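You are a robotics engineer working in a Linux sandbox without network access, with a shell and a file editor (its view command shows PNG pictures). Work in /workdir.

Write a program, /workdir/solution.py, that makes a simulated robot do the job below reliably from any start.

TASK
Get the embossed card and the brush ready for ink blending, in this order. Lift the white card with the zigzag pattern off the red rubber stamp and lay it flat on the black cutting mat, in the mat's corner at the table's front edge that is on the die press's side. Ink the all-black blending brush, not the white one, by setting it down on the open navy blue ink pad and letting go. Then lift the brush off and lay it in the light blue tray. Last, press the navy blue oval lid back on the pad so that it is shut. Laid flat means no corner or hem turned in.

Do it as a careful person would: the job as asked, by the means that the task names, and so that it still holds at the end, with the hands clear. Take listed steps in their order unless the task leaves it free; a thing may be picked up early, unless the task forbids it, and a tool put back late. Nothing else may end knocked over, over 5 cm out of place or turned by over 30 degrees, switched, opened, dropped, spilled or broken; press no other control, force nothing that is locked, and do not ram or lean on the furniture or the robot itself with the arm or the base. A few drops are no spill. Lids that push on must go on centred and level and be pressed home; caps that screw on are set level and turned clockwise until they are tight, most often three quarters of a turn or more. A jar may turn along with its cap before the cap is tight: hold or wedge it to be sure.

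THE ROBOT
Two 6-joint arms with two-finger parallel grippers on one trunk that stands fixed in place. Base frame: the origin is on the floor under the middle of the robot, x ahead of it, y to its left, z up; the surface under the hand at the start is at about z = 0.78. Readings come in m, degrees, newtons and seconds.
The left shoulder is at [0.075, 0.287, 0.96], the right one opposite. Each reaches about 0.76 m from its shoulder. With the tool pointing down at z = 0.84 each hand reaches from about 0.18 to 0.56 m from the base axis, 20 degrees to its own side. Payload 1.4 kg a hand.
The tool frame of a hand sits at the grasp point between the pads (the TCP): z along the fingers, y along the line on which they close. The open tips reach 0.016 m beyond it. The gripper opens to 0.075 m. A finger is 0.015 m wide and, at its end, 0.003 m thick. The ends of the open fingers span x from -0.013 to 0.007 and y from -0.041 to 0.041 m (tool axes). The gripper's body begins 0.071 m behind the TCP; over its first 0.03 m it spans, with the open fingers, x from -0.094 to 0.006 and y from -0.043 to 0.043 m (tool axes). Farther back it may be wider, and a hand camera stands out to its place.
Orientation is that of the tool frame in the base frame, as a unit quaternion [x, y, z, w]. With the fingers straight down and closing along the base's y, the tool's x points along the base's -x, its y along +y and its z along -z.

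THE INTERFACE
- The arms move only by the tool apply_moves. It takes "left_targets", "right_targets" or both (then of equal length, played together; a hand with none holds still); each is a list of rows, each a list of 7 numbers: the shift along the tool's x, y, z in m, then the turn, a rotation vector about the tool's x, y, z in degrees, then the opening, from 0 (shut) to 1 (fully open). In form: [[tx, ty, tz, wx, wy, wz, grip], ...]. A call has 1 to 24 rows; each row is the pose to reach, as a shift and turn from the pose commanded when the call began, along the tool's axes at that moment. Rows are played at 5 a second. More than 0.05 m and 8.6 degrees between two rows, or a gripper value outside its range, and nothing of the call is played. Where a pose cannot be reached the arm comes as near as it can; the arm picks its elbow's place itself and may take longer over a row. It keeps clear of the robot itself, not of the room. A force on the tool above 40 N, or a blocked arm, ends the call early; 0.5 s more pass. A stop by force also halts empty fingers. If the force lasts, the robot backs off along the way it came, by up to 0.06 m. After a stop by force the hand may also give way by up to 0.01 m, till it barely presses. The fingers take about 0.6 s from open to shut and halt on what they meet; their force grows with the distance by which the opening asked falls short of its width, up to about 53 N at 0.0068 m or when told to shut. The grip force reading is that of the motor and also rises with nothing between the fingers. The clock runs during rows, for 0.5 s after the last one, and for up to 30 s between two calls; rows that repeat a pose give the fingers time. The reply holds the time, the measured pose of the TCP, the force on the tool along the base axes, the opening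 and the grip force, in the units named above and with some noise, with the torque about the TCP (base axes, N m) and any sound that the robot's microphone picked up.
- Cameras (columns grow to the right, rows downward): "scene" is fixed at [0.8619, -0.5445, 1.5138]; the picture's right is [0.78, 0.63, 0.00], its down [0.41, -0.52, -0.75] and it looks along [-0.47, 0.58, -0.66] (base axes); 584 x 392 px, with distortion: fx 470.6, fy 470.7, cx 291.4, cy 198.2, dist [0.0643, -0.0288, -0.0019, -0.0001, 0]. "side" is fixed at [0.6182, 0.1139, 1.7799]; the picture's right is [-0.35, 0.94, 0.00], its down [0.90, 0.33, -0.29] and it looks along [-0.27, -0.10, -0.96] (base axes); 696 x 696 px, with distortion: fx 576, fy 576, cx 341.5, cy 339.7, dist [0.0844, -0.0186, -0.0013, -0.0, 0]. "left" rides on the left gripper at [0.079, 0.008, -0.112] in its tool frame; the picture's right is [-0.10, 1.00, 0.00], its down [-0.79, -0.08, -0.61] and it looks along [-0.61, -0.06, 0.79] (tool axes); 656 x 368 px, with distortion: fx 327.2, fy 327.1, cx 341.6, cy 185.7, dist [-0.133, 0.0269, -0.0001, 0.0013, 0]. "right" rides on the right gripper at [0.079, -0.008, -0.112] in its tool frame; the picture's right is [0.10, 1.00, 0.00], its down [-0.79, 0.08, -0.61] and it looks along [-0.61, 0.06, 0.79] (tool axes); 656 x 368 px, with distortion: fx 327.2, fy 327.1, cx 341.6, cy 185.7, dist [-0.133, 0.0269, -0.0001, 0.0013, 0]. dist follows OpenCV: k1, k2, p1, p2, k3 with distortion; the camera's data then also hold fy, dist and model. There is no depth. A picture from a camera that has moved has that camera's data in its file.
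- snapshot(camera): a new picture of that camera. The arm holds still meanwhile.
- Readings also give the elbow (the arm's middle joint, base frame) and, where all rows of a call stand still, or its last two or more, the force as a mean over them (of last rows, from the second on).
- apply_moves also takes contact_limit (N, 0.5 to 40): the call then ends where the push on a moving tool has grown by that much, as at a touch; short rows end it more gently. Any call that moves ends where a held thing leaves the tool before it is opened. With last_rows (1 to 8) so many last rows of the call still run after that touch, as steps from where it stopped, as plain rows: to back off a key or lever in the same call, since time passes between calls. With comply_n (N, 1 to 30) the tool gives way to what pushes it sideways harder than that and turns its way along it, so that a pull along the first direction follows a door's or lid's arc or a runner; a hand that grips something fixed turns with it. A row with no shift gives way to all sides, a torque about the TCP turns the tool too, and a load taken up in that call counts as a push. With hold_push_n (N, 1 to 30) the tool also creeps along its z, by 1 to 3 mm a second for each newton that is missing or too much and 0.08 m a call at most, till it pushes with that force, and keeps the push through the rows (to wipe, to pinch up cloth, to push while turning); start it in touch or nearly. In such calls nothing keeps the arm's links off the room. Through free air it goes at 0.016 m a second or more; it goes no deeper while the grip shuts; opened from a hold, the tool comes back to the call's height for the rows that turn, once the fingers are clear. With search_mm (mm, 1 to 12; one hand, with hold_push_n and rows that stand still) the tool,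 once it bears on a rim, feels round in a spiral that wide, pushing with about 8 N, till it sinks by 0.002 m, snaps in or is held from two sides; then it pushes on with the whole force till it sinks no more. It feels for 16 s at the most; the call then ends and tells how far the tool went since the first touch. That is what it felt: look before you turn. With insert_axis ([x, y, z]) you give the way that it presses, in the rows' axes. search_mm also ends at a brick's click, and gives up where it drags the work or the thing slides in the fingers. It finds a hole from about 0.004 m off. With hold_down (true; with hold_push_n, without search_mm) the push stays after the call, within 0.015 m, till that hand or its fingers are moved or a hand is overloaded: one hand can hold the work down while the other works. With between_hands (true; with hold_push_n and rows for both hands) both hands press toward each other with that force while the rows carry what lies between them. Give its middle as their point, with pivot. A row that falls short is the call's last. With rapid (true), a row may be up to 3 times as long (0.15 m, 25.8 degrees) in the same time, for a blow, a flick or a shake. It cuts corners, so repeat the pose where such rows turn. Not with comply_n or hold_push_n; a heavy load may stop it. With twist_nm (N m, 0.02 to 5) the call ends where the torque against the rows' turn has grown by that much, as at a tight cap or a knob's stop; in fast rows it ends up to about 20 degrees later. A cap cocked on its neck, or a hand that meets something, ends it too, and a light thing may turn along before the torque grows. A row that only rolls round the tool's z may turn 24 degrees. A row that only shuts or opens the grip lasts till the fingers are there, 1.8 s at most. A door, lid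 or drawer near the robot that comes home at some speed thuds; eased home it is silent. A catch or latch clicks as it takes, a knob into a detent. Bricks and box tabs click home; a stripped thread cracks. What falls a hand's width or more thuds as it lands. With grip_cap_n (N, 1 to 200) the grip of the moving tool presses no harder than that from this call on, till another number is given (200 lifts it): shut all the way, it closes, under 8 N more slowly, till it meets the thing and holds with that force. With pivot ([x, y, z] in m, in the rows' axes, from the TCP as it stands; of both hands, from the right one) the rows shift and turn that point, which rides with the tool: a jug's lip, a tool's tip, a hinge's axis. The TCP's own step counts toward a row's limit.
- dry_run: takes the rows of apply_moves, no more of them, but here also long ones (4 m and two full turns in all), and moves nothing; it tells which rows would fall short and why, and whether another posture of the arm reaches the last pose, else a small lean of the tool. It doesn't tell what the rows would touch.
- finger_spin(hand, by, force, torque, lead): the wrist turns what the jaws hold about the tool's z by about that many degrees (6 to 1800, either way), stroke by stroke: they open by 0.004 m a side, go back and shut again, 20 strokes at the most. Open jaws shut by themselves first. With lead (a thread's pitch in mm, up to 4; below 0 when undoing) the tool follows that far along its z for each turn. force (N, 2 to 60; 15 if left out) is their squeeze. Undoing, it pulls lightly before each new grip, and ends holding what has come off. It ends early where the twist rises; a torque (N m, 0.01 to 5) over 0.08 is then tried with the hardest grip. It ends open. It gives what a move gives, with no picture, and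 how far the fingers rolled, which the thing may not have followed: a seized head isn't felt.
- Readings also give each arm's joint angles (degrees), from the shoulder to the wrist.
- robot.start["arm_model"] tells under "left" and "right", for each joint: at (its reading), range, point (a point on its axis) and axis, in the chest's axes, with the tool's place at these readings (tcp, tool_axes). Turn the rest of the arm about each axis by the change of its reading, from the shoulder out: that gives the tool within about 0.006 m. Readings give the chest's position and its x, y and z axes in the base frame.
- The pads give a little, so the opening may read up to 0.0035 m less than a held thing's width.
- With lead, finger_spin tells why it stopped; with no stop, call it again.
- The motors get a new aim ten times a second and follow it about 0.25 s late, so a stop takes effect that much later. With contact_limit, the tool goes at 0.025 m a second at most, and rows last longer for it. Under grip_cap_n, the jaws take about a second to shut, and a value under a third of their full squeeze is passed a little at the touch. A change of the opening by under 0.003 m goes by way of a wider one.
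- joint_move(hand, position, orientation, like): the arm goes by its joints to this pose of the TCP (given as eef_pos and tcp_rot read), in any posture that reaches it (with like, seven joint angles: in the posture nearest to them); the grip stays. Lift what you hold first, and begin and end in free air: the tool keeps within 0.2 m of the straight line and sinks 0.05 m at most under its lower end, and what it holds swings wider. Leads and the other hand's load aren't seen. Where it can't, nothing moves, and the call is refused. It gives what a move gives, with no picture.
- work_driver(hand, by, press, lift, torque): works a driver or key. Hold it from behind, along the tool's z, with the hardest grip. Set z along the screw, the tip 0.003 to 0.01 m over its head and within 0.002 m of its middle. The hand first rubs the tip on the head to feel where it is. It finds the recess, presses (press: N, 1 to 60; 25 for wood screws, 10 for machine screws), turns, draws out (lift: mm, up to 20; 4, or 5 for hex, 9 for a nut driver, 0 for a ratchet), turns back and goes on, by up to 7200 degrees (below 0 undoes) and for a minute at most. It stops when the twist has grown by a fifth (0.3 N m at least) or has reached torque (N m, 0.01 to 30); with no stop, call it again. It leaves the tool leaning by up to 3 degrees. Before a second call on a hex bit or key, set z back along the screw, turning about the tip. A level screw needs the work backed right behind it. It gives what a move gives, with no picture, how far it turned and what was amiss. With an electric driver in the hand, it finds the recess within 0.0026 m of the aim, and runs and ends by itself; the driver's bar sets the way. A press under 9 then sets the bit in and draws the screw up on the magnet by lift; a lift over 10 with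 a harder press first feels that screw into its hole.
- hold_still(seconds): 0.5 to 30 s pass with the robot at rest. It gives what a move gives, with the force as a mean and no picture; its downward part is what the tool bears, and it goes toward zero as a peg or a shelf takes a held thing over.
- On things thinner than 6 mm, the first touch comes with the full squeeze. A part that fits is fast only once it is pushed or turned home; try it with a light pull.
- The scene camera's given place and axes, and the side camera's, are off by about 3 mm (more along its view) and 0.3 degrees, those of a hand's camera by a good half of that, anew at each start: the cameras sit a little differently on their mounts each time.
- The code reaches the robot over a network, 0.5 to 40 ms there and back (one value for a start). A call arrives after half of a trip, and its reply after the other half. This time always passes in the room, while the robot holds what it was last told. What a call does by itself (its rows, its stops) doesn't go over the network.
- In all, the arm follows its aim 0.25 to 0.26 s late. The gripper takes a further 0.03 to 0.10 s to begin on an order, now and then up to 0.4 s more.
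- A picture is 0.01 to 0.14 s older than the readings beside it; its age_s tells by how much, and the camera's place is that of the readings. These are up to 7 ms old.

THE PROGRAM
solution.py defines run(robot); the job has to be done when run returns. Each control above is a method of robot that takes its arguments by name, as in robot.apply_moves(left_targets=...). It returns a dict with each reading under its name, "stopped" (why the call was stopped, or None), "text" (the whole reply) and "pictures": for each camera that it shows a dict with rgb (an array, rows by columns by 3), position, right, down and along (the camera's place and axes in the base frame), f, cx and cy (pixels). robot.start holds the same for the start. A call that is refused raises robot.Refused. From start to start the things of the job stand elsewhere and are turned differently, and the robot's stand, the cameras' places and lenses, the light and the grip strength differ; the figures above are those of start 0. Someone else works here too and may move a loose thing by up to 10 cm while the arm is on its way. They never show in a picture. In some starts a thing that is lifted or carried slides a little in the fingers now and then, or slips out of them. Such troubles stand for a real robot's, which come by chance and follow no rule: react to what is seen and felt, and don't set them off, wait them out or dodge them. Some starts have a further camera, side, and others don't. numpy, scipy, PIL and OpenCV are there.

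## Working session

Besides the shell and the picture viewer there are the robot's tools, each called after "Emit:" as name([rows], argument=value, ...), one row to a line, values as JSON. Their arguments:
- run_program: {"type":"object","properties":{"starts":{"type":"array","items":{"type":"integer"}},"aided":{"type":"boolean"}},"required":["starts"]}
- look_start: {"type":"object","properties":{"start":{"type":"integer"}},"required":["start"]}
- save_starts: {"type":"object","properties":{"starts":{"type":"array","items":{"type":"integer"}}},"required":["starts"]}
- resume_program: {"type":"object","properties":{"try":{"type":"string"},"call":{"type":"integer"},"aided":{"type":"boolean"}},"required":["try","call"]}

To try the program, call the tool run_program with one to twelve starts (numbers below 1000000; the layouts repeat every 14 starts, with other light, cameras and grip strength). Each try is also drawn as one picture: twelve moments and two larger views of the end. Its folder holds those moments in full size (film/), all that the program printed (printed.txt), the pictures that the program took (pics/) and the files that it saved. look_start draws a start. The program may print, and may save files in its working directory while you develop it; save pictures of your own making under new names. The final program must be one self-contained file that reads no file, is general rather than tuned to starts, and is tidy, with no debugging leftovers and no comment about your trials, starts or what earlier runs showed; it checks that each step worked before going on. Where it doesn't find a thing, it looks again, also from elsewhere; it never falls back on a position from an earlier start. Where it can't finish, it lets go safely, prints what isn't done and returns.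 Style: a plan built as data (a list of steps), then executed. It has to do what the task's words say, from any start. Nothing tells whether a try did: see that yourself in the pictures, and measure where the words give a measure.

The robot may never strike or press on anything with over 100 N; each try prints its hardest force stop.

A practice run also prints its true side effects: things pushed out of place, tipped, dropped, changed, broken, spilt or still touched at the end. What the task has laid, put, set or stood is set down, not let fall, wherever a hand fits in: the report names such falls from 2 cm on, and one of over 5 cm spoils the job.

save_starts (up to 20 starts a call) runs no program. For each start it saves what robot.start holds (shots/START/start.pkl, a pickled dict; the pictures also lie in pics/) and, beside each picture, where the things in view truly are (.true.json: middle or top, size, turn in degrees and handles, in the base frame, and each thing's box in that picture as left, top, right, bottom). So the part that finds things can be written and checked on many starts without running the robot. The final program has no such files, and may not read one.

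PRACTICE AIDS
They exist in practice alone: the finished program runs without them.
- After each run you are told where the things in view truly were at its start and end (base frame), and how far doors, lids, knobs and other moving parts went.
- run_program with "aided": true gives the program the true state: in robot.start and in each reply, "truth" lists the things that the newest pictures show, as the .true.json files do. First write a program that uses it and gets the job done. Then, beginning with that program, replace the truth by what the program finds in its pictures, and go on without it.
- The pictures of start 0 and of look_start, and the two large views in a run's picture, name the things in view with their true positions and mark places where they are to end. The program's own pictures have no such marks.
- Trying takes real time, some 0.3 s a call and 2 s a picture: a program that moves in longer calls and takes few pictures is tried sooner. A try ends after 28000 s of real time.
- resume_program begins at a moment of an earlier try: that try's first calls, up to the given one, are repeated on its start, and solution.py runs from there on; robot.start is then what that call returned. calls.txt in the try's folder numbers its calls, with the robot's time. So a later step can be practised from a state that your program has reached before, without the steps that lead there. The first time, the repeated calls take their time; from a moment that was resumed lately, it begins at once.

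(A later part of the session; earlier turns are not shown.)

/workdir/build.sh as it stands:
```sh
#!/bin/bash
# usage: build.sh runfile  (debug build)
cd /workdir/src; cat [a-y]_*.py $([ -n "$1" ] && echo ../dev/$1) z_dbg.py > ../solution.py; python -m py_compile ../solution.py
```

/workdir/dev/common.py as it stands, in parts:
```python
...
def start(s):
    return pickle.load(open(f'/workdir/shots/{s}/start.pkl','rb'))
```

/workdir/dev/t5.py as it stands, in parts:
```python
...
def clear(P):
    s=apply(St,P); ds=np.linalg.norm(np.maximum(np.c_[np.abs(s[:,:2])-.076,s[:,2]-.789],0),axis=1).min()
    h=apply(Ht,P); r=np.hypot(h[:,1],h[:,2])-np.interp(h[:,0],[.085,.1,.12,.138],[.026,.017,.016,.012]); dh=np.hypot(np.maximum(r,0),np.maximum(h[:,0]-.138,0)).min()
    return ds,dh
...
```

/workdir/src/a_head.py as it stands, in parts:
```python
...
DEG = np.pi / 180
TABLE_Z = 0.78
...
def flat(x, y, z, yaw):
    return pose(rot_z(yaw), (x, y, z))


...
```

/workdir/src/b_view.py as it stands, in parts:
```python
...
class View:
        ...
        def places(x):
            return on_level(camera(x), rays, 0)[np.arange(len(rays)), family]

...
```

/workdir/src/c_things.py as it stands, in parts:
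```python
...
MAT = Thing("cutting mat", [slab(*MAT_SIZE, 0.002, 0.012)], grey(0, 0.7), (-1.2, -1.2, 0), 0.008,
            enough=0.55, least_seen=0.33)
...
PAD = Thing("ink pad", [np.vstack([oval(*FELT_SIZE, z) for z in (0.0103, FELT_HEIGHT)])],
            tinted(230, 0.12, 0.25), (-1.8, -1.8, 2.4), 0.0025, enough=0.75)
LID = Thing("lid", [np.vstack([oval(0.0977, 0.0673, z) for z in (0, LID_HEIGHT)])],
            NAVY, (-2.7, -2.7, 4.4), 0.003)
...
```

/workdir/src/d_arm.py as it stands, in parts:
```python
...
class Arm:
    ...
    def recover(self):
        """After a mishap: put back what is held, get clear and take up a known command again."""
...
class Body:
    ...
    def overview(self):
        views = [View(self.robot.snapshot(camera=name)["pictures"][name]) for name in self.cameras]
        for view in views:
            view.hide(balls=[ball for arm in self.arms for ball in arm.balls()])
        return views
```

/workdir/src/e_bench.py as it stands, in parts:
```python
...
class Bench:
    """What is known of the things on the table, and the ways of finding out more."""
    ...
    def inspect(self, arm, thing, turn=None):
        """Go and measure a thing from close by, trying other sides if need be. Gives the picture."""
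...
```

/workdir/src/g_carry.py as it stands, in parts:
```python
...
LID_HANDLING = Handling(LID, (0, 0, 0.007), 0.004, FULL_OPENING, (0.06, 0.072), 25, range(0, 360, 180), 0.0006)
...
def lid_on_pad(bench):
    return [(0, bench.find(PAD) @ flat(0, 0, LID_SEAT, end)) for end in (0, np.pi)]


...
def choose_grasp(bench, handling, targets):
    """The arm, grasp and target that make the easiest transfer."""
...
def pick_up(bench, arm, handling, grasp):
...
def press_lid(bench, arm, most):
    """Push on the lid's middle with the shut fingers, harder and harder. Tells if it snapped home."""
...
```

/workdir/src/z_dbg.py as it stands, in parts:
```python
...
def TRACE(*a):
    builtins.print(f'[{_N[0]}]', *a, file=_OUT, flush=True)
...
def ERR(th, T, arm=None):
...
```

Emit:
run_program(starts=[11,12,13,15,17,19,24,25,27,33], aided=true)

```text
start 11: the program ran to its end; ended at 296 s after 225 calls; force stops 0; side effects: none; picture: runs/017_start11/film.png
truly, at the start (base frame, m): zigzag card middle [0.742, 0.069, 0.789], its own corners [[0.654, 0.069, 0.789], [0.72, -0.016, 0.788], [0.831, 0.07, 0.789], [0.764, 0.155, 0.789]], 100% lying open; near left corner of the cutting mat top [0.555, 0.105, 0.782], turned -90.0 degrees; blending brush middle [0.343, 0.177, 0.792], turned -162.0 degrees; ink pad middle [0.377, -0.055, 0.787], turned 120.0 degrees; powder tray top [0.346, -0.294, 0.783], turned -175.0 degrees; ink pad lid middle [0.26, -0.1, 0.786], turned -90.0 degrees; heat tool switch middle [0.517, -0.178, 0.838], slid to 0.0 (shut 0.0, open 0.01); powder tray middle [0.346, -0.294, 0.791], turned -175.0 degrees; heat tool middle [0.546, -0.122, 0.808], turned 62.0 degrees; clear press plate middle [0.485, 0.318, 0.781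], turned -88.0 degrees; heat tool stand middle [0.543, -0.129, 0.793], turned to -0.0 degrees (shut 0.0, open 80.0); card offcut middle [0.54, 0.448, 0.78], its own corners [[0.491, 0.448, 0.78], [0.497, 0.425, 0.78], [0.589, 0.448, 0.78], [0.583, 0.471, 0.78]], 100% lying open; opal powder jar middle [0.675, -0.218, 0.799], turned -152.0 degrees
truly, at the end (base frame, m): zigzag card middle [0.561, 0.1, 0.783], its own corners [[0.507, 0.029, 0.785], [0.615, 0.03, 0.784], [0.614, 0.17, 0.783], [0.506, 0.169, 0.783]], 100% lying open; near left corner of the cutting mat top [0.555, 0.105, 0.782], turned -90.0 degrees; blending brush middle [0.342, -0.293, 0.796], turned -148.0 degrees; ink pad middle [0.377, -0.056, 0.787], turned 120.0 degrees; powder tray top [0.346, -0.294, 0.783], turned -175.0 degrees; powder tray middle [0.346, -0.294, 0.791], turned -175.0 degrees; heatproof tile middle [0.508, -0.505, 0.783], turned -90.0 degrees; clear press plate middle [0.485, 0.318, 0.781], turned -88.0 degrees; card offcut middle [0.54, 0.448, 0.78], its own corners [[0.491, 0.448, 0.78], [0.497, 0.425, 0.78], [0.589, 0.448, 0.78], [0.583, 0.471, 0.78]], 100% lying open; heat tool cord middle [0.496, -0.691, 0.785]
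truly, parts that move: heat tool switch slides from 0 (shut) to 10 (open) mm: 0 at the start, 0 to 0 on the way, 0 at the end; heat tool stand turns from 0 (shut) to 80 (open) degrees: -0 at the start, -0 to -0 on the way, -0 at the end; press bed slides from 0 (shut) to 270 (open) mm: 0 at the start, 0 to 0 on the way, 0 at the end; die press crank turns from 0 (shut) to 1432 (open) degrees: 0 at the start, 0 to 0 on the way, 0 at the end
All done.

start 12: the program ran to its end; ended at 311 s after 236 calls; force stops 0; side effects: none; picture: runs/017_start12/film.png
truly, at the start (base frame, m): zigzag card middle [0.742, 0.119, 0.789], its own corners [[0.654, 0.119, 0.789], [0.72, 0.034, 0.788], [0.831, 0.12, 0.789], [0.764, 0.205, 0.789]], 100% lying open; near left corner of the cutting mat top [0.555, 0.155, 0.782], turned -90.0 degrees; blending brush middle [0.369, 0.222, 0.792], turned -17.0 degrees; ink pad middle [0.355, 0.01, 0.787], turned 79.0 degrees; powder tray top [0.27, -0.241, 0.783], turned -69.0 degrees; ink pad lid middle [0.26, -0.05, 0.786], turned -90.0 degrees; powder tray middle [0.27, -0.241, 0.791], turned -69.0 degrees; heat tool switch middle [0.517, -0.128, 0.838], slid to 0.0 (shut 0.0, open 0.01); heat tool middle [0.546, -0.072, 0.808], turned 62.0 degrees; clear press plate middle [0.485, 0.368, 0.781], turned -88.0 degrees; heat tool stand middle [0.543, -0.079, 0.793], turned to -0.0 degrees (shut 0.0, open 80.0)
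truly, at the end (base frame, m): zigzag card middle [0.562, 0.156, 0.783], its own corners [[0.511, 0.084, 0.783], [0.619, 0.089, 0.783], [0.613, 0.228, 0.783], [0.505, 0.224, 0.783]], 100% lying open; near left corner of the cutting mat top [0.556, 0.155, 0.782], turned -90.0 degrees; blending brush middle [0.268, -0.24, 0.796], turned 128.0 degrees; ink pad middle [0.355, 0.01, 0.787], turned 79.0 degrees; powder tray top [0.27, -0.241, 0.783], turned -69.0 degrees; powder tray middle [0.27, -0.241, 0.791], turned -69.0 degrees; clear press plate middle [0.485, 0.368, 0.781], turned -88.0 degrees; heatproof tile middle [0.508, -0.455, 0.783], turned -90.0 degrees; heat tool cord middle [0.495, -0.641, 0.785]; card offcut middle [0.54, 0.498, 0.78], its own corners [[0.491, 0.498, 0.78], [0.497, 0.475, 0.78], [0.589, 0.498, 0.78], [0.583, 0.521, 0.78]], 100% lying open
truly, parts that move: heat tool switch slides from 0 (shut) to 10 (open) mm: 0 at the start, 0 to 0 on the way, 0 at the end; heat tool stand turns from 0 (shut) to 80 (open) degrees: -0 at the start, -0 to -0 on the way, -0 at the end; die press crank turns from 0 (shut) to 1432 (open) degrees: 0 at the start, 0 to 0 on the way, 0 at the end; press bed slides from 0 (shut) to 270 (open) mm: 0 at the start, 0 to 0 on the way, 0 at the end
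Trying to set the black brush down on the ink pad: the black brush is not under the hand
All done.

start 13: the program ran to its end; ended at 299 s after 234 calls; force stops 0; side effects: none; picture: runs/017_start13/film.png
truly, at the start (base frame, m): zigzag card middle [0.742, 0.069, 0.789], its own corners [[0.654, 0.069, 0.789], [0.72, -0.016, 0.788], [0.831, 0.07, 0.789], [0.764, 0.155, 0.789]], 100% lying open; near left corner of the cutting mat top [0.555, 0.105, 0.782], turned -90.0 degrees; blending brush middle [0.332, 0.039, 0.792], turned 176.0 degrees; ink pad middle [0.39, -0.067, 0.787], turned 116.0 degrees; powder tray top [0.289, -0.332, 0.783], turned -130.0 degrees; ink pad lid middle [0.26, -0.1, 0.786], turned -90.0 degrees; heat tool switch middle [0.517, -0.178, 0.838], slid to 0.0 (shut 0.0, open 0.01); powder tray middle [0.289, -0.332, 0.791], turned -130.0 degrees; heat tool middle [0.546, -0.122, 0.808], turned 62.0 degrees; heat tool stand middle [0.543, -0.129, 0.793], turned to -0.0 degrees (shut 0.0, open 80.0); clear press plate middle [0.485, 0.318, 0.781], turned -88.0 degrees; opal powder jar middle [0.675, -0.218, 0.799], turned -152.0 degrees; graph paper middle [0.702, -0.128, 0.783], its own corners [[0.63, 0.024, 0.783], [0.574, -0.237, 0.783], [0.774, -0.28, 0.783], [0.83, -0.019, 0.783]], 100% lying open; cutting mat middle [0.706, -0.102, 0.781], turned -90.0 degrees
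truly, at the end (base frame, m): zigzag card middle [0.558, 0.107, 0.783], its own corners [[0.504, 0.037, 0.784], [0.612, 0.037, 0.783], [0.612, 0.177, 0.783], [0.504, 0.177, 0.783]], 100% lying open; near left corner of the cutting mat top [0.556, 0.105, 0.782], turned -90.0 degrees; blending brush middle [0.288, -0.331, 0.796], turned 77.0 degrees; ink pad middle [0.389, -0.066, 0.787], turned 116.0 degrees; powder tray top [0.289, -0.332, 0.783], turned -130.0 degrees; powder tray middle [0.289, -0.332, 0.791], turned -130.0 degrees; heatproof tile middle [0.508, -0.505, 0.783], turned -90.0 degrees; clear press plate middle [0.485, 0.318, 0.781], turned -88.0 degrees; card offcut middle [0.54, 0.448, 0.78], its own corners [[0.491, 0.448, 0.78], [0.497, 0.425, 0.78], [0.589, 0.448, 0.78], [0.583, 0.471, 0.78]], 100% lying open; heat tool cord middle [0.495, -0.691, 0.785]
truly, parts that move: heat tool switch slides from 0 (shut) to 10 (open) mm: 0 at the start, 0 to 0 on the way, 0 at the end; heat tool stand turns from 0 (shut) to 80 (open) degrees: -0 at the start, -0 to -0 on the way, -0 at the end; die press crank turns from 0 (shut) to 1432 (open) degrees: 0 at the start, 0 to 0 on the way, 0 at the end; press bed slides from 0 (shut) to 270 (open) mm: 0 at the start, 0 to 0 on the way, 0 at the end
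All done.

start 15: the program ran to its end; ended at 322 s after 266 calls; force stops 0; side effects: none; picture: runs/017_start15/film.png
truly, at the start (base frame, m): zigzag card middle [0.742, 0.069, 0.789], its own corners [[0.654, 0.069, 0.789], [0.72, -0.016, 0.788], [0.831, 0.07, 0.789], [0.764, 0.155, 0.789]], 100% lying open; near left corner of the cutting mat top [0.555, 0.105, 0.782], turned -90.0 degrees; blending brush middle [0.245, 0.132, 0.792], turned -43.0 degrees; ink pad middle [0.401, -0.035, 0.787], turned 96.0 degrees; powder tray top [0.332, -0.323, 0.783], turned -167.0 degrees; ink pad lid middle [0.26, -0.1, 0.786], turned -90.0 degrees; heat tool switch middle [0.517, -0.178, 0.838], slid to 0.0 (shut 0.0, open 0.01); powder tray middle [0.332, -0.323, 0.791], turned -167.0 degrees; heat tool middle [0.546, -0.122, 0.808], turned 62.0 degrees; heat tool stand middle [0.543, -0.129, 0.793], turned to -0.0 degrees (shut 0.0, open 80.0); clear press plate middle [0.485, 0.318, 0.781], turned -88.0 degrees; opal powder jar middle [0.675, -0.218, 0.799], turned -152.0 degrees; graph paper middle [0.702, -0.128, 0.783], its own corners [[0.63, 0.024, 0.783], [0.574, -0.237, 0.783], [0.774, -0.28, 0.783], [0.83, -0.019, 0.783]], 100% lying open; cutting mat middle [0.706, -0.102, 0.781], turned -90.0 degrees
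truly, at the end (base frame, m): zigzag card middle [0.557, 0.108, 0.783], its own corners [[0.502, 0.039, 0.784], [0.61, 0.037, 0.784], [0.612, 0.177, 0.783], [0.504, 0.179, 0.783]], 100% lying open; near left corner of the cutting mat top [0.556, 0.105, 0.782], turned -90.0 degrees; blending brush middle [0.333, -0.325, 0.796], turned -141.0 degrees; ink pad middle [0.4, -0.034, 0.787], turned 95.0 degrees; powder tray top [0.332, -0.323, 0.783], turned -167.0 degrees; powder tray middle [0.332, -0.323, 0.791], turned -167.0 degrees; clear press plate middle [0.485, 0.318, 0.781], turned -88.0 degrees; heatproof tile middle [0.508, -0.505, 0.783], turned -90.0 degrees; card offcut middle [0.54, 0.448, 0.78], its own corners [[0.491, 0.448, 0.78], [0.497, 0.425, 0.78], [0.589, 0.448, 0.78], [0.583, 0.471, 0.78]], 100% lying open; heat tool cord middle [0.495, -0.691, 0.785]
truly, parts that move: heat tool switch slides from 0 (shut) to 10 (open) mm: 0 at the start, 0 to 0 on the way, 0 at the end; heat tool stand turns from 0 (shut) to 80 (open) degrees: -0 at the start, -0 to -0 on the way, -0 at the end; die press crank turns from 0 (shut) to 1432 (open) degrees: 0 at the start, 0 to 0 on the way, 0 at the end; press bed slides from 0 (shut) to 270 (open) mm: 0 at the start, 0 to 0 on the way, 0 at the end
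All done.

start 17: the program ran to its end; ended at 277 s after 222 calls; force stops 0; side effects: none; picture: runs/017_start17/film.png
truly, at the start (base frame, m): zigzag card middle [0.742, 0.069, 0.789], its own corners [[0.654, 0.069, 0.789], [0.72, -0.016, 0.788], [0.831, 0.07, 0.789], [0.764, 0.155, 0.789]], 100% lying open; near left corner of the cutting mat top [0.555, 0.105, 0.782], turned -90.0 degrees; blending brush middle [0.289, 0.082, 0.792], turned 49.0 degrees; ink pad middle [0.385, -0.067, 0.787], turned -98.0 degrees; powder tray top [0.29, -0.309, 0.783], turned 79.0 degrees; ink pad lid middle [0.26, -0.1, 0.786], turned -90.0 degrees; heat tool switch middle [0.517, -0.178, 0.838], slid to 0.0 (shut 0.0, open 0.01); powder tray middle [0.29, -0.309, 0.791], turned 79.0 degrees; heat tool middle [0.546, -0.122, 0.808], turned 62.0 degrees; heat tool stand middle [0.543, -0.129, 0.793], turned to -0.0 degrees (shut 0.0, open 80.0); clear press plate middle [0.485, 0.318, 0.781], turned -88.0 degrees; opal powder jar middle [0.675, -0.218, 0.799], turned -152.0 degrees; graph paper middle [0.702, -0.128, 0.783], its own corners [[0.63, 0.024, 0.783], [0.574, -0.237, 0.783], [0.774, -0.28, 0.783], [0.83, -0.019, 0.783]], 100% lying open; cutting mat middle [0.706, -0.102, 0.781], turned -90.0 degrees
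truly, at the end (base frame, m): zigzag card middle [0.559, 0.106, 0.783], its own corners [[0.506, 0.036, 0.784], [0.614, 0.037, 0.784], [0.612, 0.177, 0.783], [0.504, 0.176, 0.783]], 100% lying open; near left corner of the cutting mat top [0.555, 0.105, 0.782], turned -90.0 degrees; blending brush middle [0.286, -0.306, 0.796], turned 107.0 degrees; ink pad middle [0.386, -0.068, 0.787], turned -98.0 degrees; powder tray top [0.29, -0.309, 0.783], turned 79.0 degrees; powder tray middle [0.29, -0.309, 0.791], turned 79.0 degrees; heatproof tile middle [0.508, -0.505, 0.783], turned -90.0 degrees; clear press plate middle [0.485, 0.318, 0.781], turned -88.0 degrees; card offcut middle [0.54, 0.448, 0.78], its own corners [[0.491, 0.448, 0.78], [0.497, 0.425, 0.78], [0.589, 0.448, 0.78], [0.583, 0.471, 0.78]], 100% lying open; heat tool cord middle [0.495, -0.691, 0.785]
truly, parts that move: heat tool switch slides from 0 (shut) to 10 (open) mm: 0 at the start, 0 to 0 on the way, 0 at the end; heat tool stand turns from 0 (shut) to 80 (open) degrees: -0 at the start, -0 to -0 on the way, -0 at the end; press bed slides from 0 (shut) to 270 (open) mm: 0 at the start, 0 to 0 on the way, 0 at the end; die press crank turns from 0 (shut) to 1432 (open) degrees: 0 at the start, 0 to 0 on the way, 0 at the end
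All done.

start 19: the program ran to its end; ended at 285 s after 228 calls; force stops 0; side effects: none; picture: runs/017_start19/film.png
truly, at the start (base frame, m): zigzag card middle [0.742, 0.069, 0.789], its own corners [[0.654, 0.069, 0.789], [0.72, -0.016, 0.788], [0.831, 0.07, 0.789], [0.764, 0.155, 0.789]], 100% lying open; near left corner of the cutting mat top [0.555, 0.105, 0.782], turned -90.0 degrees; blending brush middle [0.317, 0.049, 0.792], turned -33.0 degrees; ink pad middle [0.384, -0.169, 0.787], turned -117.0 degrees; powder tray top [0.294, -0.399, 0.783], turned -52.0 degrees; ink pad lid middle [0.26, -0.1, 0.786], turned -90.0 degrees; heat tool switch middle [0.517, -0.178, 0.838], slid to 0.0 (shut 0.0, open 0.01); powder tray middle [0.294, -0.399, 0.791], turned -52.0 degrees; heat tool middle [0.546, -0.122, 0.808], turned 62.0 degrees; heat tool stand middle [0.543, -0.129, 0.793], turned to -0.0 degrees (shut 0.0, open 80.0); clear press plate middle [0.485, 0.318, 0.781], turned -88.0 degrees
truly, at the end (base frame, m): zigzag card middle [0.558, 0.109, 0.783], its own corners [[0.504, 0.039, 0.783], [0.612, 0.039, 0.783], [0.613, 0.179, 0.783], [0.505, 0.179, 0.783]], 100% lying open; near left corner of the cutting mat top [0.556, 0.105, 0.782], turned -90.0 degrees; blending brush middle [0.295, -0.399, 0.796], turned 155.0 degrees; ink pad middle [0.383, -0.169, 0.787], turned -117.0 degrees; powder tray top [0.294, -0.399, 0.783], turned -52.0 degrees; powder tray middle [0.294, -0.399, 0.791], turned -52.0 degrees; heatproof tile middle [0.508, -0.505, 0.783], turned -90.0 degrees; clear press plate middle [0.485, 0.318, 0.781], turned -88.0 degrees; ink pad lid middle [0.383, -0.169, 0.792], turned -117.0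 degrees; card offcut middle [0.54, 0.448, 0.78], its own corners [[0.491, 0.448, 0.78], [0.497, 0.425, 0.78], [0.589, 0.448, 0.78], [0.583, 0.471, 0.78]], 100% lying open; heat tool cord middle [0.495, -0.691, 0.785]
truly, parts that move: heat tool switch slides from 0 (shut) to 10 (open) mm: 0 at the start, 0 to 0 on the way, 0 at the end; heat tool stand turns from 0 (shut) to 80 (open) degrees: -0 at the start, -0 to -0 on the way, -0 at the end; press bed slides from 0 (shut) to 270 (open) mm: 0 at the start, 0 to 0 on the way, 0 at the end; die press crank turns from 0 (shut) to 1432 (open) degrees: 0 at the start, 0 to 0 on the way, 0 at the end
All done.

start 24: the program ran to its end; ended at 288 s after 241 calls; force stops 0; side effects: none; picture: runs/017_start24/film.png
truly, at the start (base frame, m): zigzag card middle [0.547, 0.574, 0.789], its own corners [[0.484, 0.511, 0.789], [0.592, 0.498, 0.788], [0.609, 0.637, 0.789], [0.501, 0.65, 0.789]], 100% lying open; near left corner of the cutting mat top [0.389, 0.467, 0.782], turned -45.0 degrees; blending brush middle [0.279, 0.375, 0.792], turned -63.0 degrees; ink pad middle [0.382, 0.252, 0.787], turned -50.0 degrees; powder tray top [0.507, -0.076, 0.783], turned 71.0 degrees; ink pad lid middle [0.325, 0.113, 0.786], turned -45.0 degrees; heat tool middle [0.543, 0.3, 0.808], turned 107.0 degrees; heat tool stand middle [0.546, 0.293, 0.793], turned to -0.0 degrees (shut 0.0, open 80.0); heat tool switch middle [0.562, 0.24, 0.838], slid to 0.0 (shut 0.0, open 0.01); clear press plate middle [0.189, 0.568, 0.781], turned -43.0 degrees; powder tray middle [0.507, -0.076, 0.791], turned 71.0 degrees; rubber background stamp middle [0.499, 0.6, 0.785], turned -38.0 degrees; cutting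 mat middle [0.642, 0.427, 0.781], turned -45.0 degrees; graph paper middle [0.657, 0.406, 0.783], its own corners [[0.499, 0.463, 0.783], [0.644, 0.238, 0.783], [0.816, 0.349, 0.783], [0.671, 0.574, 0.783]], 100% lying open; die storage board middle [0.325, 0.696, 0.781], turned -47.0 degrees; lattice cover die middle [0.327, 0.697, 0.782], turned -49.0 degrees
truly, at the end (base frame, m): zigzag card middle [0.386, 0.469, 0.783], its own corners [[0.402, 0.382, 0.784], [0.474, 0.462, 0.784], [0.37, 0.556, 0.783], [0.298, 0.476, 0.783]], 100% lying open; near left corner of the cutting mat top [0.39, 0.467, 0.782], turned -45.0 degrees; blending brush middle [0.507, -0.082, 0.796], turned 44.0 degrees; ink pad middle [0.382, 0.252, 0.787], turned -49.0 degrees; powder tray top [0.506, -0.075, 0.783], turned 71.0 degrees; clear press plate middle [0.189, 0.568, 0.781], turned -43.0 degrees; card offcut middle [0.136, 0.699, 0.78], its own corners [[0.101, 0.664, 0.78], [0.122, 0.652, 0.78], [0.171, 0.733, 0.78], [0.15, 0.746, 0.78]], 100% lying open; die storage board middle [0.325, 0.696, 0.781], turned -47.0 degrees; lattice cover die middle [0.327, 0.697, 0.782], turned -49.0 degrees; ink pad lid middle [0.382, 0.252, 0.792], turned -48.0 degrees; rubber background stamp middle [0.5, 0.601, 0.785], turned -39.0 degrees; die press crank middle [0.264, 0.853, 0.915], turned to 0.0 degrees (shut 0.0, open 1432.0); heat tool middle [0.544, 0.3, 0.808], turned 107.0 degrees; press bed middle [0.06, 0.866, 0.825], slid to 0.0 (shut 0.0, open 0.27); heat tool stand middle [0.547, 0.293, 0.793], turned to -0.0 degrees (shut 0.0, open 80.0)
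truly, parts that move: heat tool stand turns from 0 (shut) to 80 (open) degrees: -0 at the start, -0 to -0 on the way, -0 at the end; heat tool switch slides from 0 (shut) to 10 (open) mm: 0 at the start, 0 to 0 on the way, 0 at the end; die press crank turns from 0 (shut) to 1432 (open) degrees: 0 at the start, 0 to 0 on the way, 0 at the end; press bed slides from 0 (shut) to 270 (open) mm: 0 at the start, 0 to 0 on the way, 0 at the end; mist button slides from 0 (shut) to 5 (open) mm: -0 at the start, -0 to -0 on the way, -0 at the end
All done.

start 25: the program ran to its end; ended at 358 s after 266 calls; force stops 0; side effects: none; picture: runs/017_start25/film.png
truly, at the start (base frame, m): zigzag card middle [0.742, 0.069, 0.789], its own corners [[0.654, 0.069, 0.789], [0.72, -0.016, 0.788], [0.831, 0.07, 0.789], [0.764, 0.155, 0.789]], 100% lying open; near left corner of the cutting mat top [0.555, 0.105, 0.782], turned -90.0 degrees; blending brush middle [0.343, 0.177, 0.792], turned -162.0 degrees; ink pad middle [0.377, -0.055, 0.787], turned 120.0 degrees; powder tray top [0.346, -0.294, 0.783], turned -175.0 degrees; ink pad lid middle [0.26, -0.1, 0.786], turned -90.0 degrees; powder tray middle [0.346, -0.294, 0.791], turned -175.0 degrees; clear press plate middle [0.485, 0.318, 0.781], turned -88.0 degrees; heat tool switch middle [0.517, -0.178, 0.838], slid to 0.0 (shut 0.0, open 0.01); heat tool middle [0.546, -0.122, 0.808], turned 62.0 degrees; heat tool stand middle [0.543, -0.129, 0.793], turned to -0.0 degrees (shut 0.0, open 80.0); card offcut middle [0.54, 0.448, 0.78], its own corners [[0.491, 0.448, 0.78], [0.497, 0.425, 0.78], [0.589, 0.448, 0.78], [0.583, 0.471, 0.78]], 100% lying open
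truly, at the end (base frame, m): zigzag card middle [0.554, 0.107, 0.783], its own corners [[0.498, 0.039, 0.784], [0.606, 0.035, 0.784], [0.61, 0.175, 0.783], [0.502, 0.179, 0.783]], 100% lying open; near left corner of the cutting mat top [0.556, 0.105, 0.782], turned -90.0 degrees; blending brush middle [0.345, -0.295, 0.796], turned -148.0 degrees; ink pad middle [0.378, -0.055, 0.787], turned 119.0 degrees; powder tray top [0.346, -0.294, 0.783], turned -175.0 degrees; powder tray middle [0.346, -0.294, 0.791], turned -175.0 degrees; heatproof tile middle [0.508, -0.505, 0.783], turned -90.0 degrees; clear press plate middle [0.485, 0.318, 0.781], turned -88.0 degrees; card offcut middle [0.54, 0.448, 0.78], its own corners [[0.491, 0.448, 0.78], [0.497, 0.425, 0.78], [0.589, 0.448, 0.78], [0.583, 0.471, 0.78]], 100% lying open; heat tool cord middle [0.496, -0.691, 0.785]
truly, parts that move: heat tool switch slides from 0 (shut) to 10 (open) mm: 0 at the start, 0 to 0 on the way, 0 at the end; heat tool stand turns from 0 (shut) to 80 (open) degrees: -0 at the start, -0 to -0 on the way, -0 at the end; die press crank turns from 0 (shut) to 1432 (open) degrees: 0 at the start, 0 to 0 on the way, 0 at the end; press bed slides from 0 (shut) to 270 (open) mm: 0 at the start, 0 to 0 on the way, 0 at the end
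All done.

start 27: the program ran to its end; ended at 308 s after 237 calls; force stops 0; side effects: none; picture: runs/017_start27/film.png
truly, at the start (base frame, m): zigzag card middle [0.742, 0.069, 0.789], its own corners [[0.654, 0.069, 0.789], [0.72, -0.016, 0.788], [0.831, 0.07, 0.789], [0.764, 0.155, 0.789]], 100% lying open; near left corner of the cutting mat top [0.555, 0.105, 0.782], turned -90.0 degrees; blending brush middle [0.332, 0.039, 0.792], turned 176.0 degrees; ink pad middle [0.39, -0.067, 0.787], turned 116.0 degrees; powder tray top [0.289, -0.332, 0.783], turned -130.0 degrees; ink pad lid middle [0.26, -0.1, 0.786], turned -90.0 degrees; powder tray middle [0.289, -0.332, 0.791], turned -130.0 degrees; heat tool switch middle [0.517, -0.178, 0.838], slid to 0.0 (shut 0.0, open 0.01); heat tool middle [0.546, -0.122, 0.808], turned 62.0 degrees; heat tool stand middle [0.543, -0.129, 0.793], turned to -0.0 degrees (shut 0.0, open 80.0); clear press plate middle [0.485, 0.318, 0.781], turned -88.0 degrees; opal powder jar middle [0.675, -0.218, 0.799], turned -152.0 degrees
truly, at the end (base frame, m): zigzag card middle [0.559, 0.107, 0.783], its own corners [[0.507, 0.035, 0.783], [0.615, 0.038, 0.783], [0.612, 0.178, 0.783], [0.504, 0.175, 0.783]], 100% lying open; near left corner of the cutting mat top [0.556, 0.104, 0.782], turned -90.0 degrees; blending brush middle [0.292, -0.329, 0.796], turned 77.0 degrees; ink pad middle [0.39, -0.067, 0.787], turned 116.0 degrees; powder tray top [0.289, -0.332, 0.783], turned -130.0 degrees; powder tray middle [0.289, -0.332, 0.791], turned -130.0 degrees; heatproof tile middle [0.508, -0.505, 0.783], turned -90.0 degrees; clear press plate middle [0.485, 0.318, 0.781], turned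 -88.0 degrees; card offcut middle [0.54, 0.448, 0.78], its own corners [[0.491, 0.448, 0.78], [0.497, 0.425, 0.78], [0.589, 0.448, 0.78], [0.583, 0.471, 0.78]], 100% lying open; heat tool cord middle [0.495, -0.691, 0.785]
truly, parts that move: heat tool switch slides from 0 (shut) to 10 (open) mm: 0 at the start, 0 to 0 on the way, 0 at the end; heat tool stand turns from 0 (shut) to 80 (open) degrees: -0 at the start, -0 to -0 on the way, -0 at the end; die press crank turns from 0 (shut) to 1432 (open) degrees: 0 at the start, 0 to 0 on the way, 0 at the end; press bed slides from 0 (shut) to 270 (open) mm: 0 at the start, 0 to 0 on the way, 0 at the end
Trying to set the black brush down on the ink pad: the black brush is not under the hand
All done.

start 33: the program ran to its end; ended at 298 s after 232 calls; force stops 0; side effects: none; picture: runs/017_start33/film.png
truly, at the start (base frame, m): zigzag card middle [0.742, 0.069, 0.789], its own corners [[0.654, 0.069, 0.789], [0.72, -0.016, 0.788], [0.831, 0.07, 0.789], [0.764, 0.155, 0.789]], 100% lying open; near left corner of the cutting mat top [0.555, 0.105, 0.782], turned -90.0 degrees; blending brush middle [0.317, 0.049, 0.792], turned -33.0 degrees; ink pad middle [0.384, -0.169, 0.787], turned -117.0 degrees; powder tray top [0.294, -0.399, 0.783], turned -52.0 degrees; ink pad lid middle [0.26, -0.1, 0.786], turned -90.0 degrees; heat tool switch middle [0.517, -0.178, 0.838], slid to 0.0 (shut 0.0, open 0.01); powder tray middle [0.294, -0.399, 0.791], turned -52.0 degrees; heat tool middle [0.546, -0.122, 0.808], turned 62.0 degrees; heat tool stand middle [0.543, -0.129, 0.793], turned to -0.0 degrees (shut 0.0, open 80.0); clear press plate middle [0.485, 0.318, 0.781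], turned -88.0 degrees; opal powder jar middle [0.675, -0.218, 0.799], turned -152.0 degrees
truly, at the end (base frame, m): zigzag card middle [0.558, 0.107, 0.783], its own corners [[0.503, 0.038, 0.785], [0.611, 0.037, 0.785], [0.612, 0.177, 0.783], [0.504, 0.178, 0.783]], 100% lying open; near left corner of the cutting mat top [0.556, 0.105, 0.782], turned -90.0 degrees; blending brush middle [0.296, -0.4, 0.796], turned 154.0 degrees; ink pad middle [0.382, -0.17, 0.787], turned -117.0 degrees; powder tray top [0.294, -0.399, 0.783], turned -52.0 degrees; powder tray middle [0.294, -0.399, 0.791], turned -52.0 degrees; heatproof tile middle [0.508, -0.505, 0.783], turned -90.0 degrees; clear press plate middle [0.485, 0.318, 0.781], turned -88.0 degrees; ink pad lid middle [0.383, -0.17, 0.794], turned -118.0 degrees; card offcut middle [0.54, 0.448, 0.78], its own corners [[0.491, 0.448, 0.78], [0.497, 0.425, 0.78], [0.589, 0.448, 0.78], [0.583, 0.471, 0.78]], 100% lying open; heat tool cord middle [0.495, -0.691, 0.785]
truly, parts that move: heat tool switch slides from 0 (shut) to 10 (open) mm: 0 at the start, 0 to 0 on the way, 0 at the end; heat tool stand turns from 0 (shut) to 80 (open) degrees: -0 at the start, -0 to -0 on the way, -0 at the end; die press crank turns from 0 (shut) to 1432 (open) degrees: 0 at the start, 0 to 0 on the way, 0 at the end; press bed slides from 0 (shut) to 270 (open) mm: 0 at the start, 0 to 0 on the way, 0 at the end
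Trying to set the black brush down on the ink pad: the black brush is not under the hand
All done.
```

```bash
cd /workdir; sed -n '/STEP press/,$p' runs/017_start33/out.txt | tail -42 | sed -E 's/ +/ /g' | cut -c1-170; for d in runs/017*; do echo -n "$(basename $d) "; grep -E "  *press 0" $d/out.txt | awk '{gsub(/[][,]/," "); printf "%.0f:%.1f ", $6, $9*1000}'; grep -E "REPLY" $d/out.txt | cut -d' ' -f1,4- | tr '\n' ' '; grep -E "  *press 0" $d/out.txt | tail -1 | cut -d' ' -f1; done
```

```text
[176] fit lid 0.94 1.0 at [ 0.264 -0.104 0.782] 90 ERR [ 4.5 -3.6 1.8] 0.1 tilt 0/0
[179] settle 0 [ 0.2645 -0.1036 0.8208] [0.2 0.8 0.3] [0. 0. 0.] [-0.4, -1.9, 2.4]
[180] look right [ 0.2642 -0.1044 0.8206]
[180] fit lid 0.88 1.0 at [ 0.265 -0.103 0.782] 90 ERR [ 4.6 -2.7 1.6] 0.2 tilt 0/0
[181] settle 0 [ 0.2646 -0.1027 0.8136] [0.1 0.9 0.8] [0. 0. 0.] [0.4, 0.3, 1.9]
[182] settle 0 [ 0.2646 -0.1027 0.8066] [0.1 0.8 0.7] [0. 0. 0.] [-0.1, -1.0, 1.5]
[186] settle 3 [ 0.2646 -0.1027 0.8006] [ 1. 1.5 -0.4] [2.7 3.6 3.9] [-2.1, -1.5, 0.4]
[187] width 0.0673
[188] settle 0 [ 0.2646 -0.1027 0.8126] [1.8 1.5 0.5] [1.2 1. 0.5] [1.1, 1.3, -1.7]
[189] settle 0 [ 0.2646 -0.1027 0.835 ] [1. 0.6 0.8] [0. 0. 0.] [0.0, -0.4, -3.0]
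[192] look right [ 0.3147 -0.1373 0.8356]
[192] in hand 0.96 at [ 0.315 -0.135 0.817] 64 ERR [ 5.2 -3.2 0.5] 0.6 tilt 1/1 change [-2.2 0.5 0.1 -0. -0.9 0. ]
[192] fit ink pad 0.96 0.85 at [ 0.389 -0.172 0.78 ] 63 ERR [ 5.3 -3.2 0. ] -0.3 tilt 0/0
[198] settle 3 [ 0.3889 -0.174 0.8181] [ 0.6 0.3 -0.1] [2.9 0.5 3.4] [-4.3, -0.4, 0.6]
[199] look right [ 0.3882 -0.1744 0.8183]
[199] in hand 0.96 at [ 0.389 -0.173 0.799] 63 ERR [ 5.6 -3.5 0.1] 0.6 tilt 1/0 change [-0. -0. 0. 0. -0. -0.]
[199] fit ink pad 0.0 0.0 at [ 0.389 -0.172 0.78 ] 63 ERR [ 5.3 -3.2 0. ] -0.3 tilt 0/0
[200] settle 0 [ 0.3889 -0.174 0.8121] [0.2 0.2 0.6] [0. 0. 0.] [-0.2, 0.9, 2.0]
[201] settle 0 [ 0.3889 -0.174 0.8071] [0.4 0.3 0.2] [0. 0. 0.] [0.8, 1.3, 2.6]
[202] look right [ 0.3885 -0.1743 0.8069]
[202] set at [ 0.389 -0.172 0.788] 63 ERR [ 6.3 -2.2 0. ] 0.7 tilt 0/0 at [ 0.389 -0.172 0.78 ] 63 ERR [ 6.3 -2.2 0. ] -0.3 tilt 0/0
[203] REPLY 250.8 ['heard: snap']
[204] settle 0 [ 0.388 -0.1745 0.8179] [-0.2 0.1 0.2] [0. 0. 0.] [0.7, 0.0, -1.2]
[205] settle 0 [ 0.3882 -0.1741 0.8409] [0.3 0.5 1.3] [0.1 0.5 1.3] [-0.3, -0.6, -2.8]
[208] look right [ 0.3743 -0.1948 0.8923]
[208] fit lid 0.93 1.0 at [ 0.389 -0.174 0.788] 63 ERR [ 5.5 -4. 0.2] 0.9 tilt 0/0
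[215] settle 3 [ 0.3885 -0.174 0.8212] [1.7 0.9 0.3] [3.2 1.2 4.8] [-4.5, -1.9, 0.1]
[216] press 0.012 [1.2, 0.9, 3.5] [ 0.0014 0.0004 -0.0016]
[217] press 0.017 [0.4, -0.5, 6.6] [ 0.0016 0.0004 -0.002 ]
[218] press 0.022 [0.3, 0.7, 6.9] [ 0.0018 0.0005 -0.0022]
[219] press 0.027 [0.8, 0.1, 10.2] [ 0.0018 0.0004 -0.0024]
[220] press 0.032 [0.8, -0.7, 12.5] [ 0.0019 0.0005 -0.0027]
[221] press 0.037 [-0.1, -0.2, 14.2] [ 0.0019 0.0005 -0.0028]
[222] press 0.042 [0.0, 0.0, 17.0] [ 0.002 0.0006 -0.0031]
[223] press 0.047 [0.3, -0.3, 19.4] [ 0.0019 0.0006 -0.0033]
[225] look right [ 0.3847 -0.1758 0.8438]
[225] pressed at [ 0.389 -0.174 0.788] 63 ERR [ 5.5 -4. 0.2] 0.9 tilt 0/0 at [ 0.389 -0.172 0.78 ] 63 ERR [ 7.3 -2.2 0. ] -0.3 tilt 0/0
[225] STEP see that the card still lies in the corner 278.4
[230] look left [0.549 0.146 0.8983]
[230] fit card 0.97 0.88 at [0.563 0.104 0.785] 90 ERR [ 5.1 -4. 2.3] 0.4 z [0.785 0.785 0.783 0.783]
[230] mat 0.9074074074074074 at [ 0.713 -0.106 0.78 ] 0 ERR [ 6.7 -2.9 0.2] 0.4 tilt 0/0
[230] card beyond 0.00264146191340265
017_start11 5:2.0 7:1.5 9:1.2 11:0.8 12:-0.3 14:-0.6 16:-0.8 17:-1.4 20:-1.7 [212] ['heard: snap'] [216]
017_start12 4:-0.7 6:-1.2 8:-1.5 10:-1.9 11:-3.0 13:-3.3 14:-3.7 17:-4.0 19:-4.2 [225] ['heard: snap'] [229]
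017_start13 5:0.8 7:0.5 10:0.1 10:-1.0 13:-1.3 15:-1.9 15:-2.0 19:-2.3 [221] ['heard: snap'] [225]
017_start15 4:-0.4 6:-1.0 8:-1.5 8:-2.0 9:-3.4 11:-3.6 11:-4.0 13:-4.4 14:-4.7 15:-5.1 16:-5.7 19:-6.0 [107] ["right hand out of reach, approached as far as the arm can: row 3 (row 3: the arm would meet the robot's body; short by 0.004 m and 0.0 degrees)"] [108] ["right hand out of reach, approached as far as the arm can: row 2 (row 2: the arm would meet the robot's body; short by 0.005 m and 0.0 degrees)"] [110] ["right hand out of reach, approached as far as the arm can: row 1 (row 1: the arm would meet the robot's body; short by 0.004 m and 0.0 degrees)"] [140] ['right hand out of reach, approached as far as the arm can: row 3 (row 3: joint 4 at its end (1 is at the shoulder); short by 0.01 m and 0.0 degrees)'] [252] ['heard: snap'] [259]
017_start17 7:3.5 10:3.0 11:1.7 12:1.2 15:1.1 17:0.7 [210] ['heard: snap'] [213]
017_start19 4:-1.9 6:-2.2 9:-2.9 11:-3.2 13:-4.2 16:-4.4 18:-4.7 [217] ['heard: snap'] [219]
017_start24 4:-1.5 7:-1.8 8:-2.0 12:-2.3 13:-3.1 16:-3.2 18:-3.4 [233] ['heard: snap'] [235]
017_start25 4:-1.6 6:-1.9 10:-2.4 10:-2.8 13:-3.0 14:-3.3 16:-3.8 18:-4.2 [200] ['heard: snap'] [217]
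017_start27 3:0.4 6:0.1 8:-0.5 10:-0.8 11:-0.9 13:-2.2 15:-2.3 17:-2.6 [226] ['heard: snap'] [228]
017_start33 4:-1.6 7:-2.0 7:-2.2 10:-2.4 12:-2.7 14:-2.8 17:-3.1 19:-3.3 [203] ['heard: snap'] [223]
```

View /workdir/runs/017_start33/film.png

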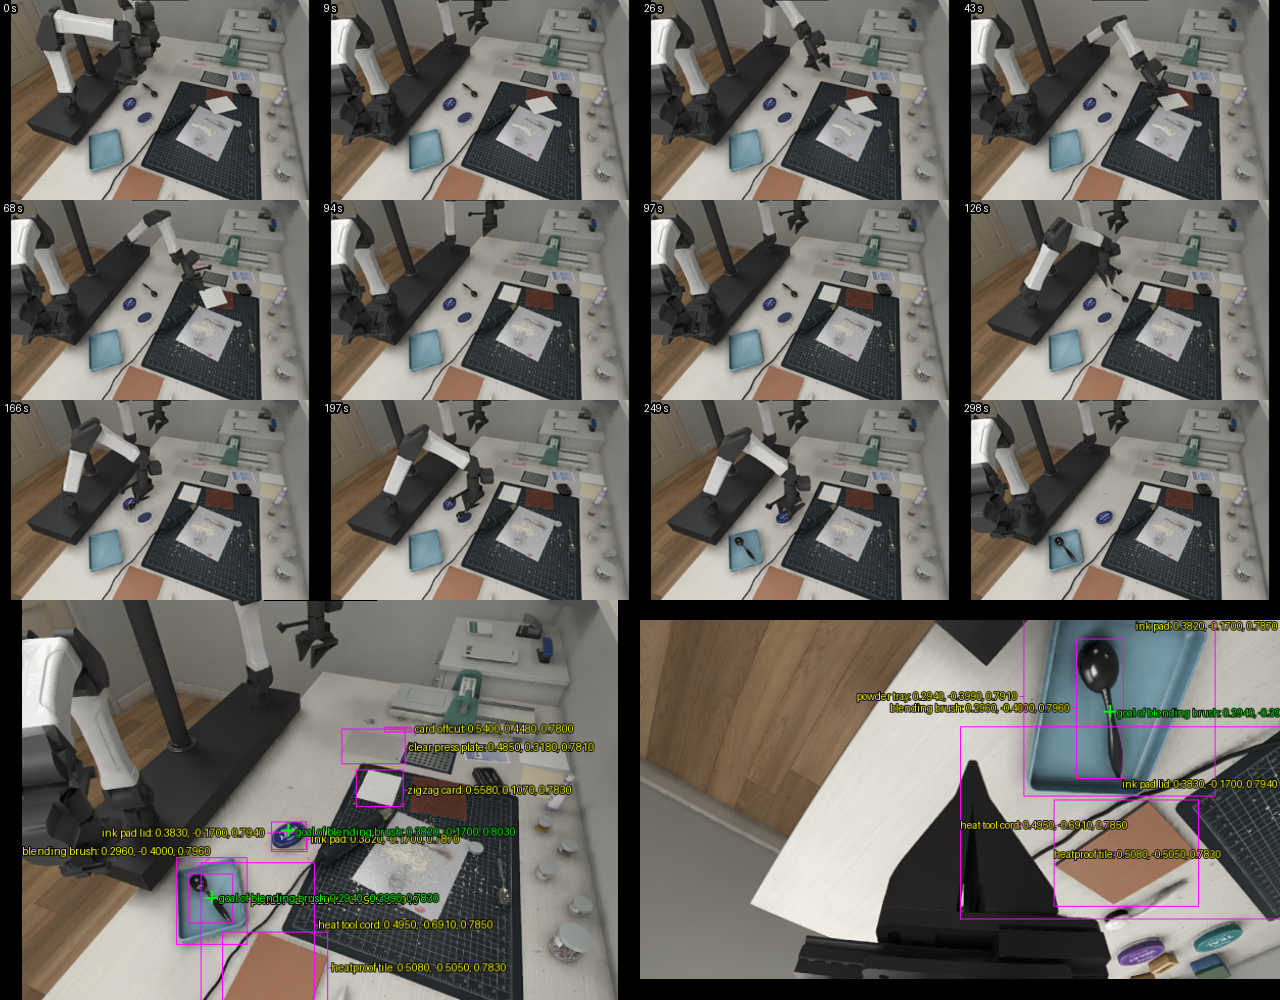

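```bash
cd /workdir; awk -F'[][]' '$2>=178 && $2<=226' runs/017_start25/out.txt | grep -v "look \|  *press 0" | sed -E 's/at \[[^]]*\] -?[0-9]+ ERR/E/g; s/ +/ /g' | cut -c1-150; sed -n '200,206p' runs/017_start33/calls.txt | cut -c1-250; grep -h "pressed at" runs/01[67]*/out.txt | sed -E 's/ +/ /g; s/[][]/ /g' | awk '{printf "%.4f ", $6-$11/1000+0.006}'
```

```text
[179] settle 3 [ 0.2607 -0.0966 0.8022] [ 0.7 -0.5 0.3] [3.3 1.4 2.5] [-3.0, -2.9, 1.4]
[180] width 0.0671
[181] settle 0 [ 0.2607 -0.0966 0.8142] [1.6 1.7 1.4] [1. 1.1 1.4] [0.6, 0.1, -3.2]
[182] settle 0 [ 0.2607 -0.0966 0.835 ] [-0. 0.3 0.2] [0. 0. 0.] [0.7, 0.8, -3.2]
[185] in hand 0.96 E [1.2 3.3 2.8] -0.4 tilt 0/0 change [-0.1 0.1 -0.4 -0. -0.5 0.2]
[185] fit ink pad 0.96 0.84 E [1.4 4. 3. ] -1.1 tilt 0/0
[188] settle 0 [ 0.3785 -0.0509 0.8206] [0. 0.2 0.1] [0. 0. 0.] [0.1, 0.2, 1.7]
[189] in hand 0.96 E [0.5 3.8 3.2] -0.0 tilt 0/0 change [ 0.1 -0. -0.2 -0. 0.3 -0. ]
[189] fit ink pad 0.0 0.0 E [1.4 4. 0. ] -1.1 tilt 0/0
[197] settle 7 [ 0.3784 -0.0509 0.8144] [-1.6 -1.3 -2.1] [-0.7 4. 0.9] [1.0, 0.0, 0.4]
[198] settle 0 [ 0.3784 -0.0509 0.8094] [-0.5 0.3 -0. ] [0. 0. 0.] [1.5, 2.6, 1.0]
[199] set E [0.4 4. 4. ] -0.1 tilt 0/0 E [0.4 4. 3. ] -0.1 tilt 0/0
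[200] REPLY 248.8 ['heard: snap']
[201] settle 0 [ 0.3788 -0.0512 0.8212] [0.6 1.2 1.7] [-0. 1.4 1.7] [0.6, -0.6, -3.4]
[202] settle 0 [ 0.3788 -0.051 0.8442] [0.2 0.9 2.4] [-0.1 0.8 2.4] [-0.1, -0.2, -3.2]
[205] fit lid 0.91 1.0 E [0.8 3.5 2.9] 0.0 tilt 0/0
[209] settle 0 [ 0.3788 -0.0515 0.8239] [ 0.1 -0.8 -0.3] [0. 0. 0.] [-3.6, -1.4, 2.3]
[219] pressed E [0.8 3.5 2.9] 0.0 tilt 0/0 E [0.4 4. 3. ] -0.1 tilt 0/0
[219] STEP see that the card still lies in the corner 274.5
[224] fit card 0.54 0.9 E [ 0.6 15.2 2.2] 0.0 z [0.786 0.786 0.783 0.783]
[224] fit card 0.96 0.85 E [1.8 1.8 3.1] 0.3 z [0.786 0.786 0.783 0.783]
[224] mat 0.8867924528301887 E [1.9 2.3 1.4] 0.2 tilt 0/0
[224] card beyond 0.02993710746125436
200 248.5 s apply_moves
201 249.5 s apply_moves
202 249.5 s snapshot
203 250.8 s apply_moves
204 252.3 s apply_moves
205 253.8 s apply_moves
206 255.0 s apply_moves
0.7922 0.7920 0.7921 0.7921 0.7919 0.7916 0.7924 0.7937 0.7915 0.7924 0.7922 0.7925 0.7924 0.7924 0.7917 0.7923 0.7941 0.7917 0.7938 
```

```bash
cd /workdir; ls -t dev | head -20 | tr '\n' ' '; diff <(sed -n '/^def run(robot):/,/^import pickle/p' runs/015_start0/solution.py) /dev/null | head -40; sed -n '/^def run(robot):/,/^import pickle/p' runs/012_start3/solution.py | head -60; head -3 runs/012_start3/calls.txt
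```

```text
rep.sh t21.py t20.py x_play.py t.png t19.py fp.pkl t18b.py t18.py ed.py t17.py brush_items.pkl t16.py t15.py t14.py t13.py t12.py t11.py t9.py vs.py 1,36d0
< def run(robot):
<     bench = Bench(robot)
<     left_to_do = list(PLAN)
<     while left_to_do and carry_out(bench, left_to_do[0]):
<         left_to_do.pop(0)
<     on_both_arms(bench, Arm.park)
<     print("Not done: " + "; ".join(step.aim for step in left_to_do) if left_to_do else "All done.")
< def run(robot):
<     bench = Bench(robot); find_mat(bench)
<     LOG=[]
<     for arm in bench.body.arms[:1]:
<         bench.prepare(arm)
<         spot = apply(bench.grid, [0.07 - MAT_SIZE[0] / 2, arm.outward * (MAT_SIZE[1] / 2 - 0.08), 0])
<         for roll in (0,-70):
<             goal=next(viewpoints(arm, spot, [(88,roll),(80,roll)]))
<             arm.travel(goal); q0=arm.aim(goal)
<             def snap(tag):
<                 v=_look(arm); s=locate_on_grid(v,bench.grid); LOG.append((tag,arm.joints(),v.pose,s and bench.grid@s[0],arm.chain(arm.bent(arm.joints(),arm.error))))
<             for j in (range(6) if roll==0 else (0,3,4)):
<                 for d in (3,2.5,2.2,1.5,-3,-2.5,-2.2,-1.5) if roll==0 else (3,1.5,-3,-1.5):
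<                     arm.play(arm.line_to(arm.chain(q0+np.eye(6)[j]*d*DEG)[0],0.005,2)); snap((roll,j,d))
<             for d in (25,-25):
<                 arm.swing(arm.tool(q0+np.eye(6)[0]*d*DEG)); arm.swing(goal); snap((roll,9,d))
<             for d in (12,-12):
<                 arm.move(arm.tool(q0+np.eye(6)[0]*d*DEG),goal,pace=0.015); snap((roll,8,d))
<     pickle.dump(LOG,open('log.pkl','wb'))
< 
< 
< import pickle, builtins
< def run(robot):
<     global SPY
<     SPY = _Spy(robot)
<     try:
<         _run(SPY)
<     except Exception:
<         import traceback; TRACE(traceback.format_exc()); raise
def run(robot):
    body = Body(robot); L, R = body.arms
    mat = flat(0.706, -0.102, MAT_Z, 0)
    R.park(); L.park(); body.overview()
    calibrate(L, mat)
    for name in ('blending brush', 'ink pad', 'powder tray'):
        b = tr(name); spot = b[:3, 3]
        for slope, roll, z in ((90, 0, 0.9), (90, 90, 0.88), (55, 0, 0.85), (45, 0, 0.86), (30, 90, 0.86), (22, -90, 0.85)):
            g = viewpoint(L, spot, slanted(L.heading(spot), slope * DEG, roll * DEG), z)
            if L.solve(g) is not None: L.swing(g); L.look()


import pickle, builtins
def run(robot):
    global SPY
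    SPY = _Spy(robot)
    try:
        _run(SPY)
    except Exception:
        import traceback; TRACE(traceback.format_exc()); raise
1 3.4 s apply_moves
2 7.7 s apply_moves
3 7.8 s snapshot
```

Emit:
save_starts(starts=[33])

```text
shots/33: start.pkl, pics/000_scene.true.json, pics/000_right.true.json, pics/000_left.true.json, pics/000_side.true.json
```

```bash
cd /workdir; cat > dev/x_lid.py <<'E'
def run(robot):
    import pickle
    s0 = pickle.load(open('/workdir/shots/33/start.pkl', 'rb')); TRACE(list(robot.start))
    robot.start = {**s0, **robot.start, 'arm_model': s0['arm_model'], 'pictures': s0['pictures']}
    bench = Bench(robot); arm = bench.body.arms[1]
    d = pickle.load(open('/workdir/runs/017_start33/v225_right.pkl', 'rb')); arm.error, arm.mount = d['error'], d['mount']
    bench.calibrated.add(arm); bench.places[MAT] = flat(0.71, -0.105, TABLE_Z, 0)
    bench.places[LID] = flat(0.389, -0.174, 0.788, 63 * DEG); bench.places[PAD] = flat(0.389, -0.173, 0.78, 63 * DEG)
    arm.stopped = True; arm.recover()
    _, grasp, target = choose_grasp(bench, LID_HANDLING, lid_on_pad(bench))
    pick_up(bench, arm, LID_HANDLING, grasp)
    TRACE('UP', ERR(LID, bench.places[LID], arm), ERR(PAD, bench.places[PAD])); bench.body.overview()
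    TRACE('UP', ERR(LID, bench.places[LID]), ERR(PAD, bench.places[PAD]))
    arm.recover()
    bench.inspect(arm, LID); bench.body.sounds.clear()
    press_lid(bench, arm, 34)


E
./build.sh x_lid.py
```

```text
(no output)
```

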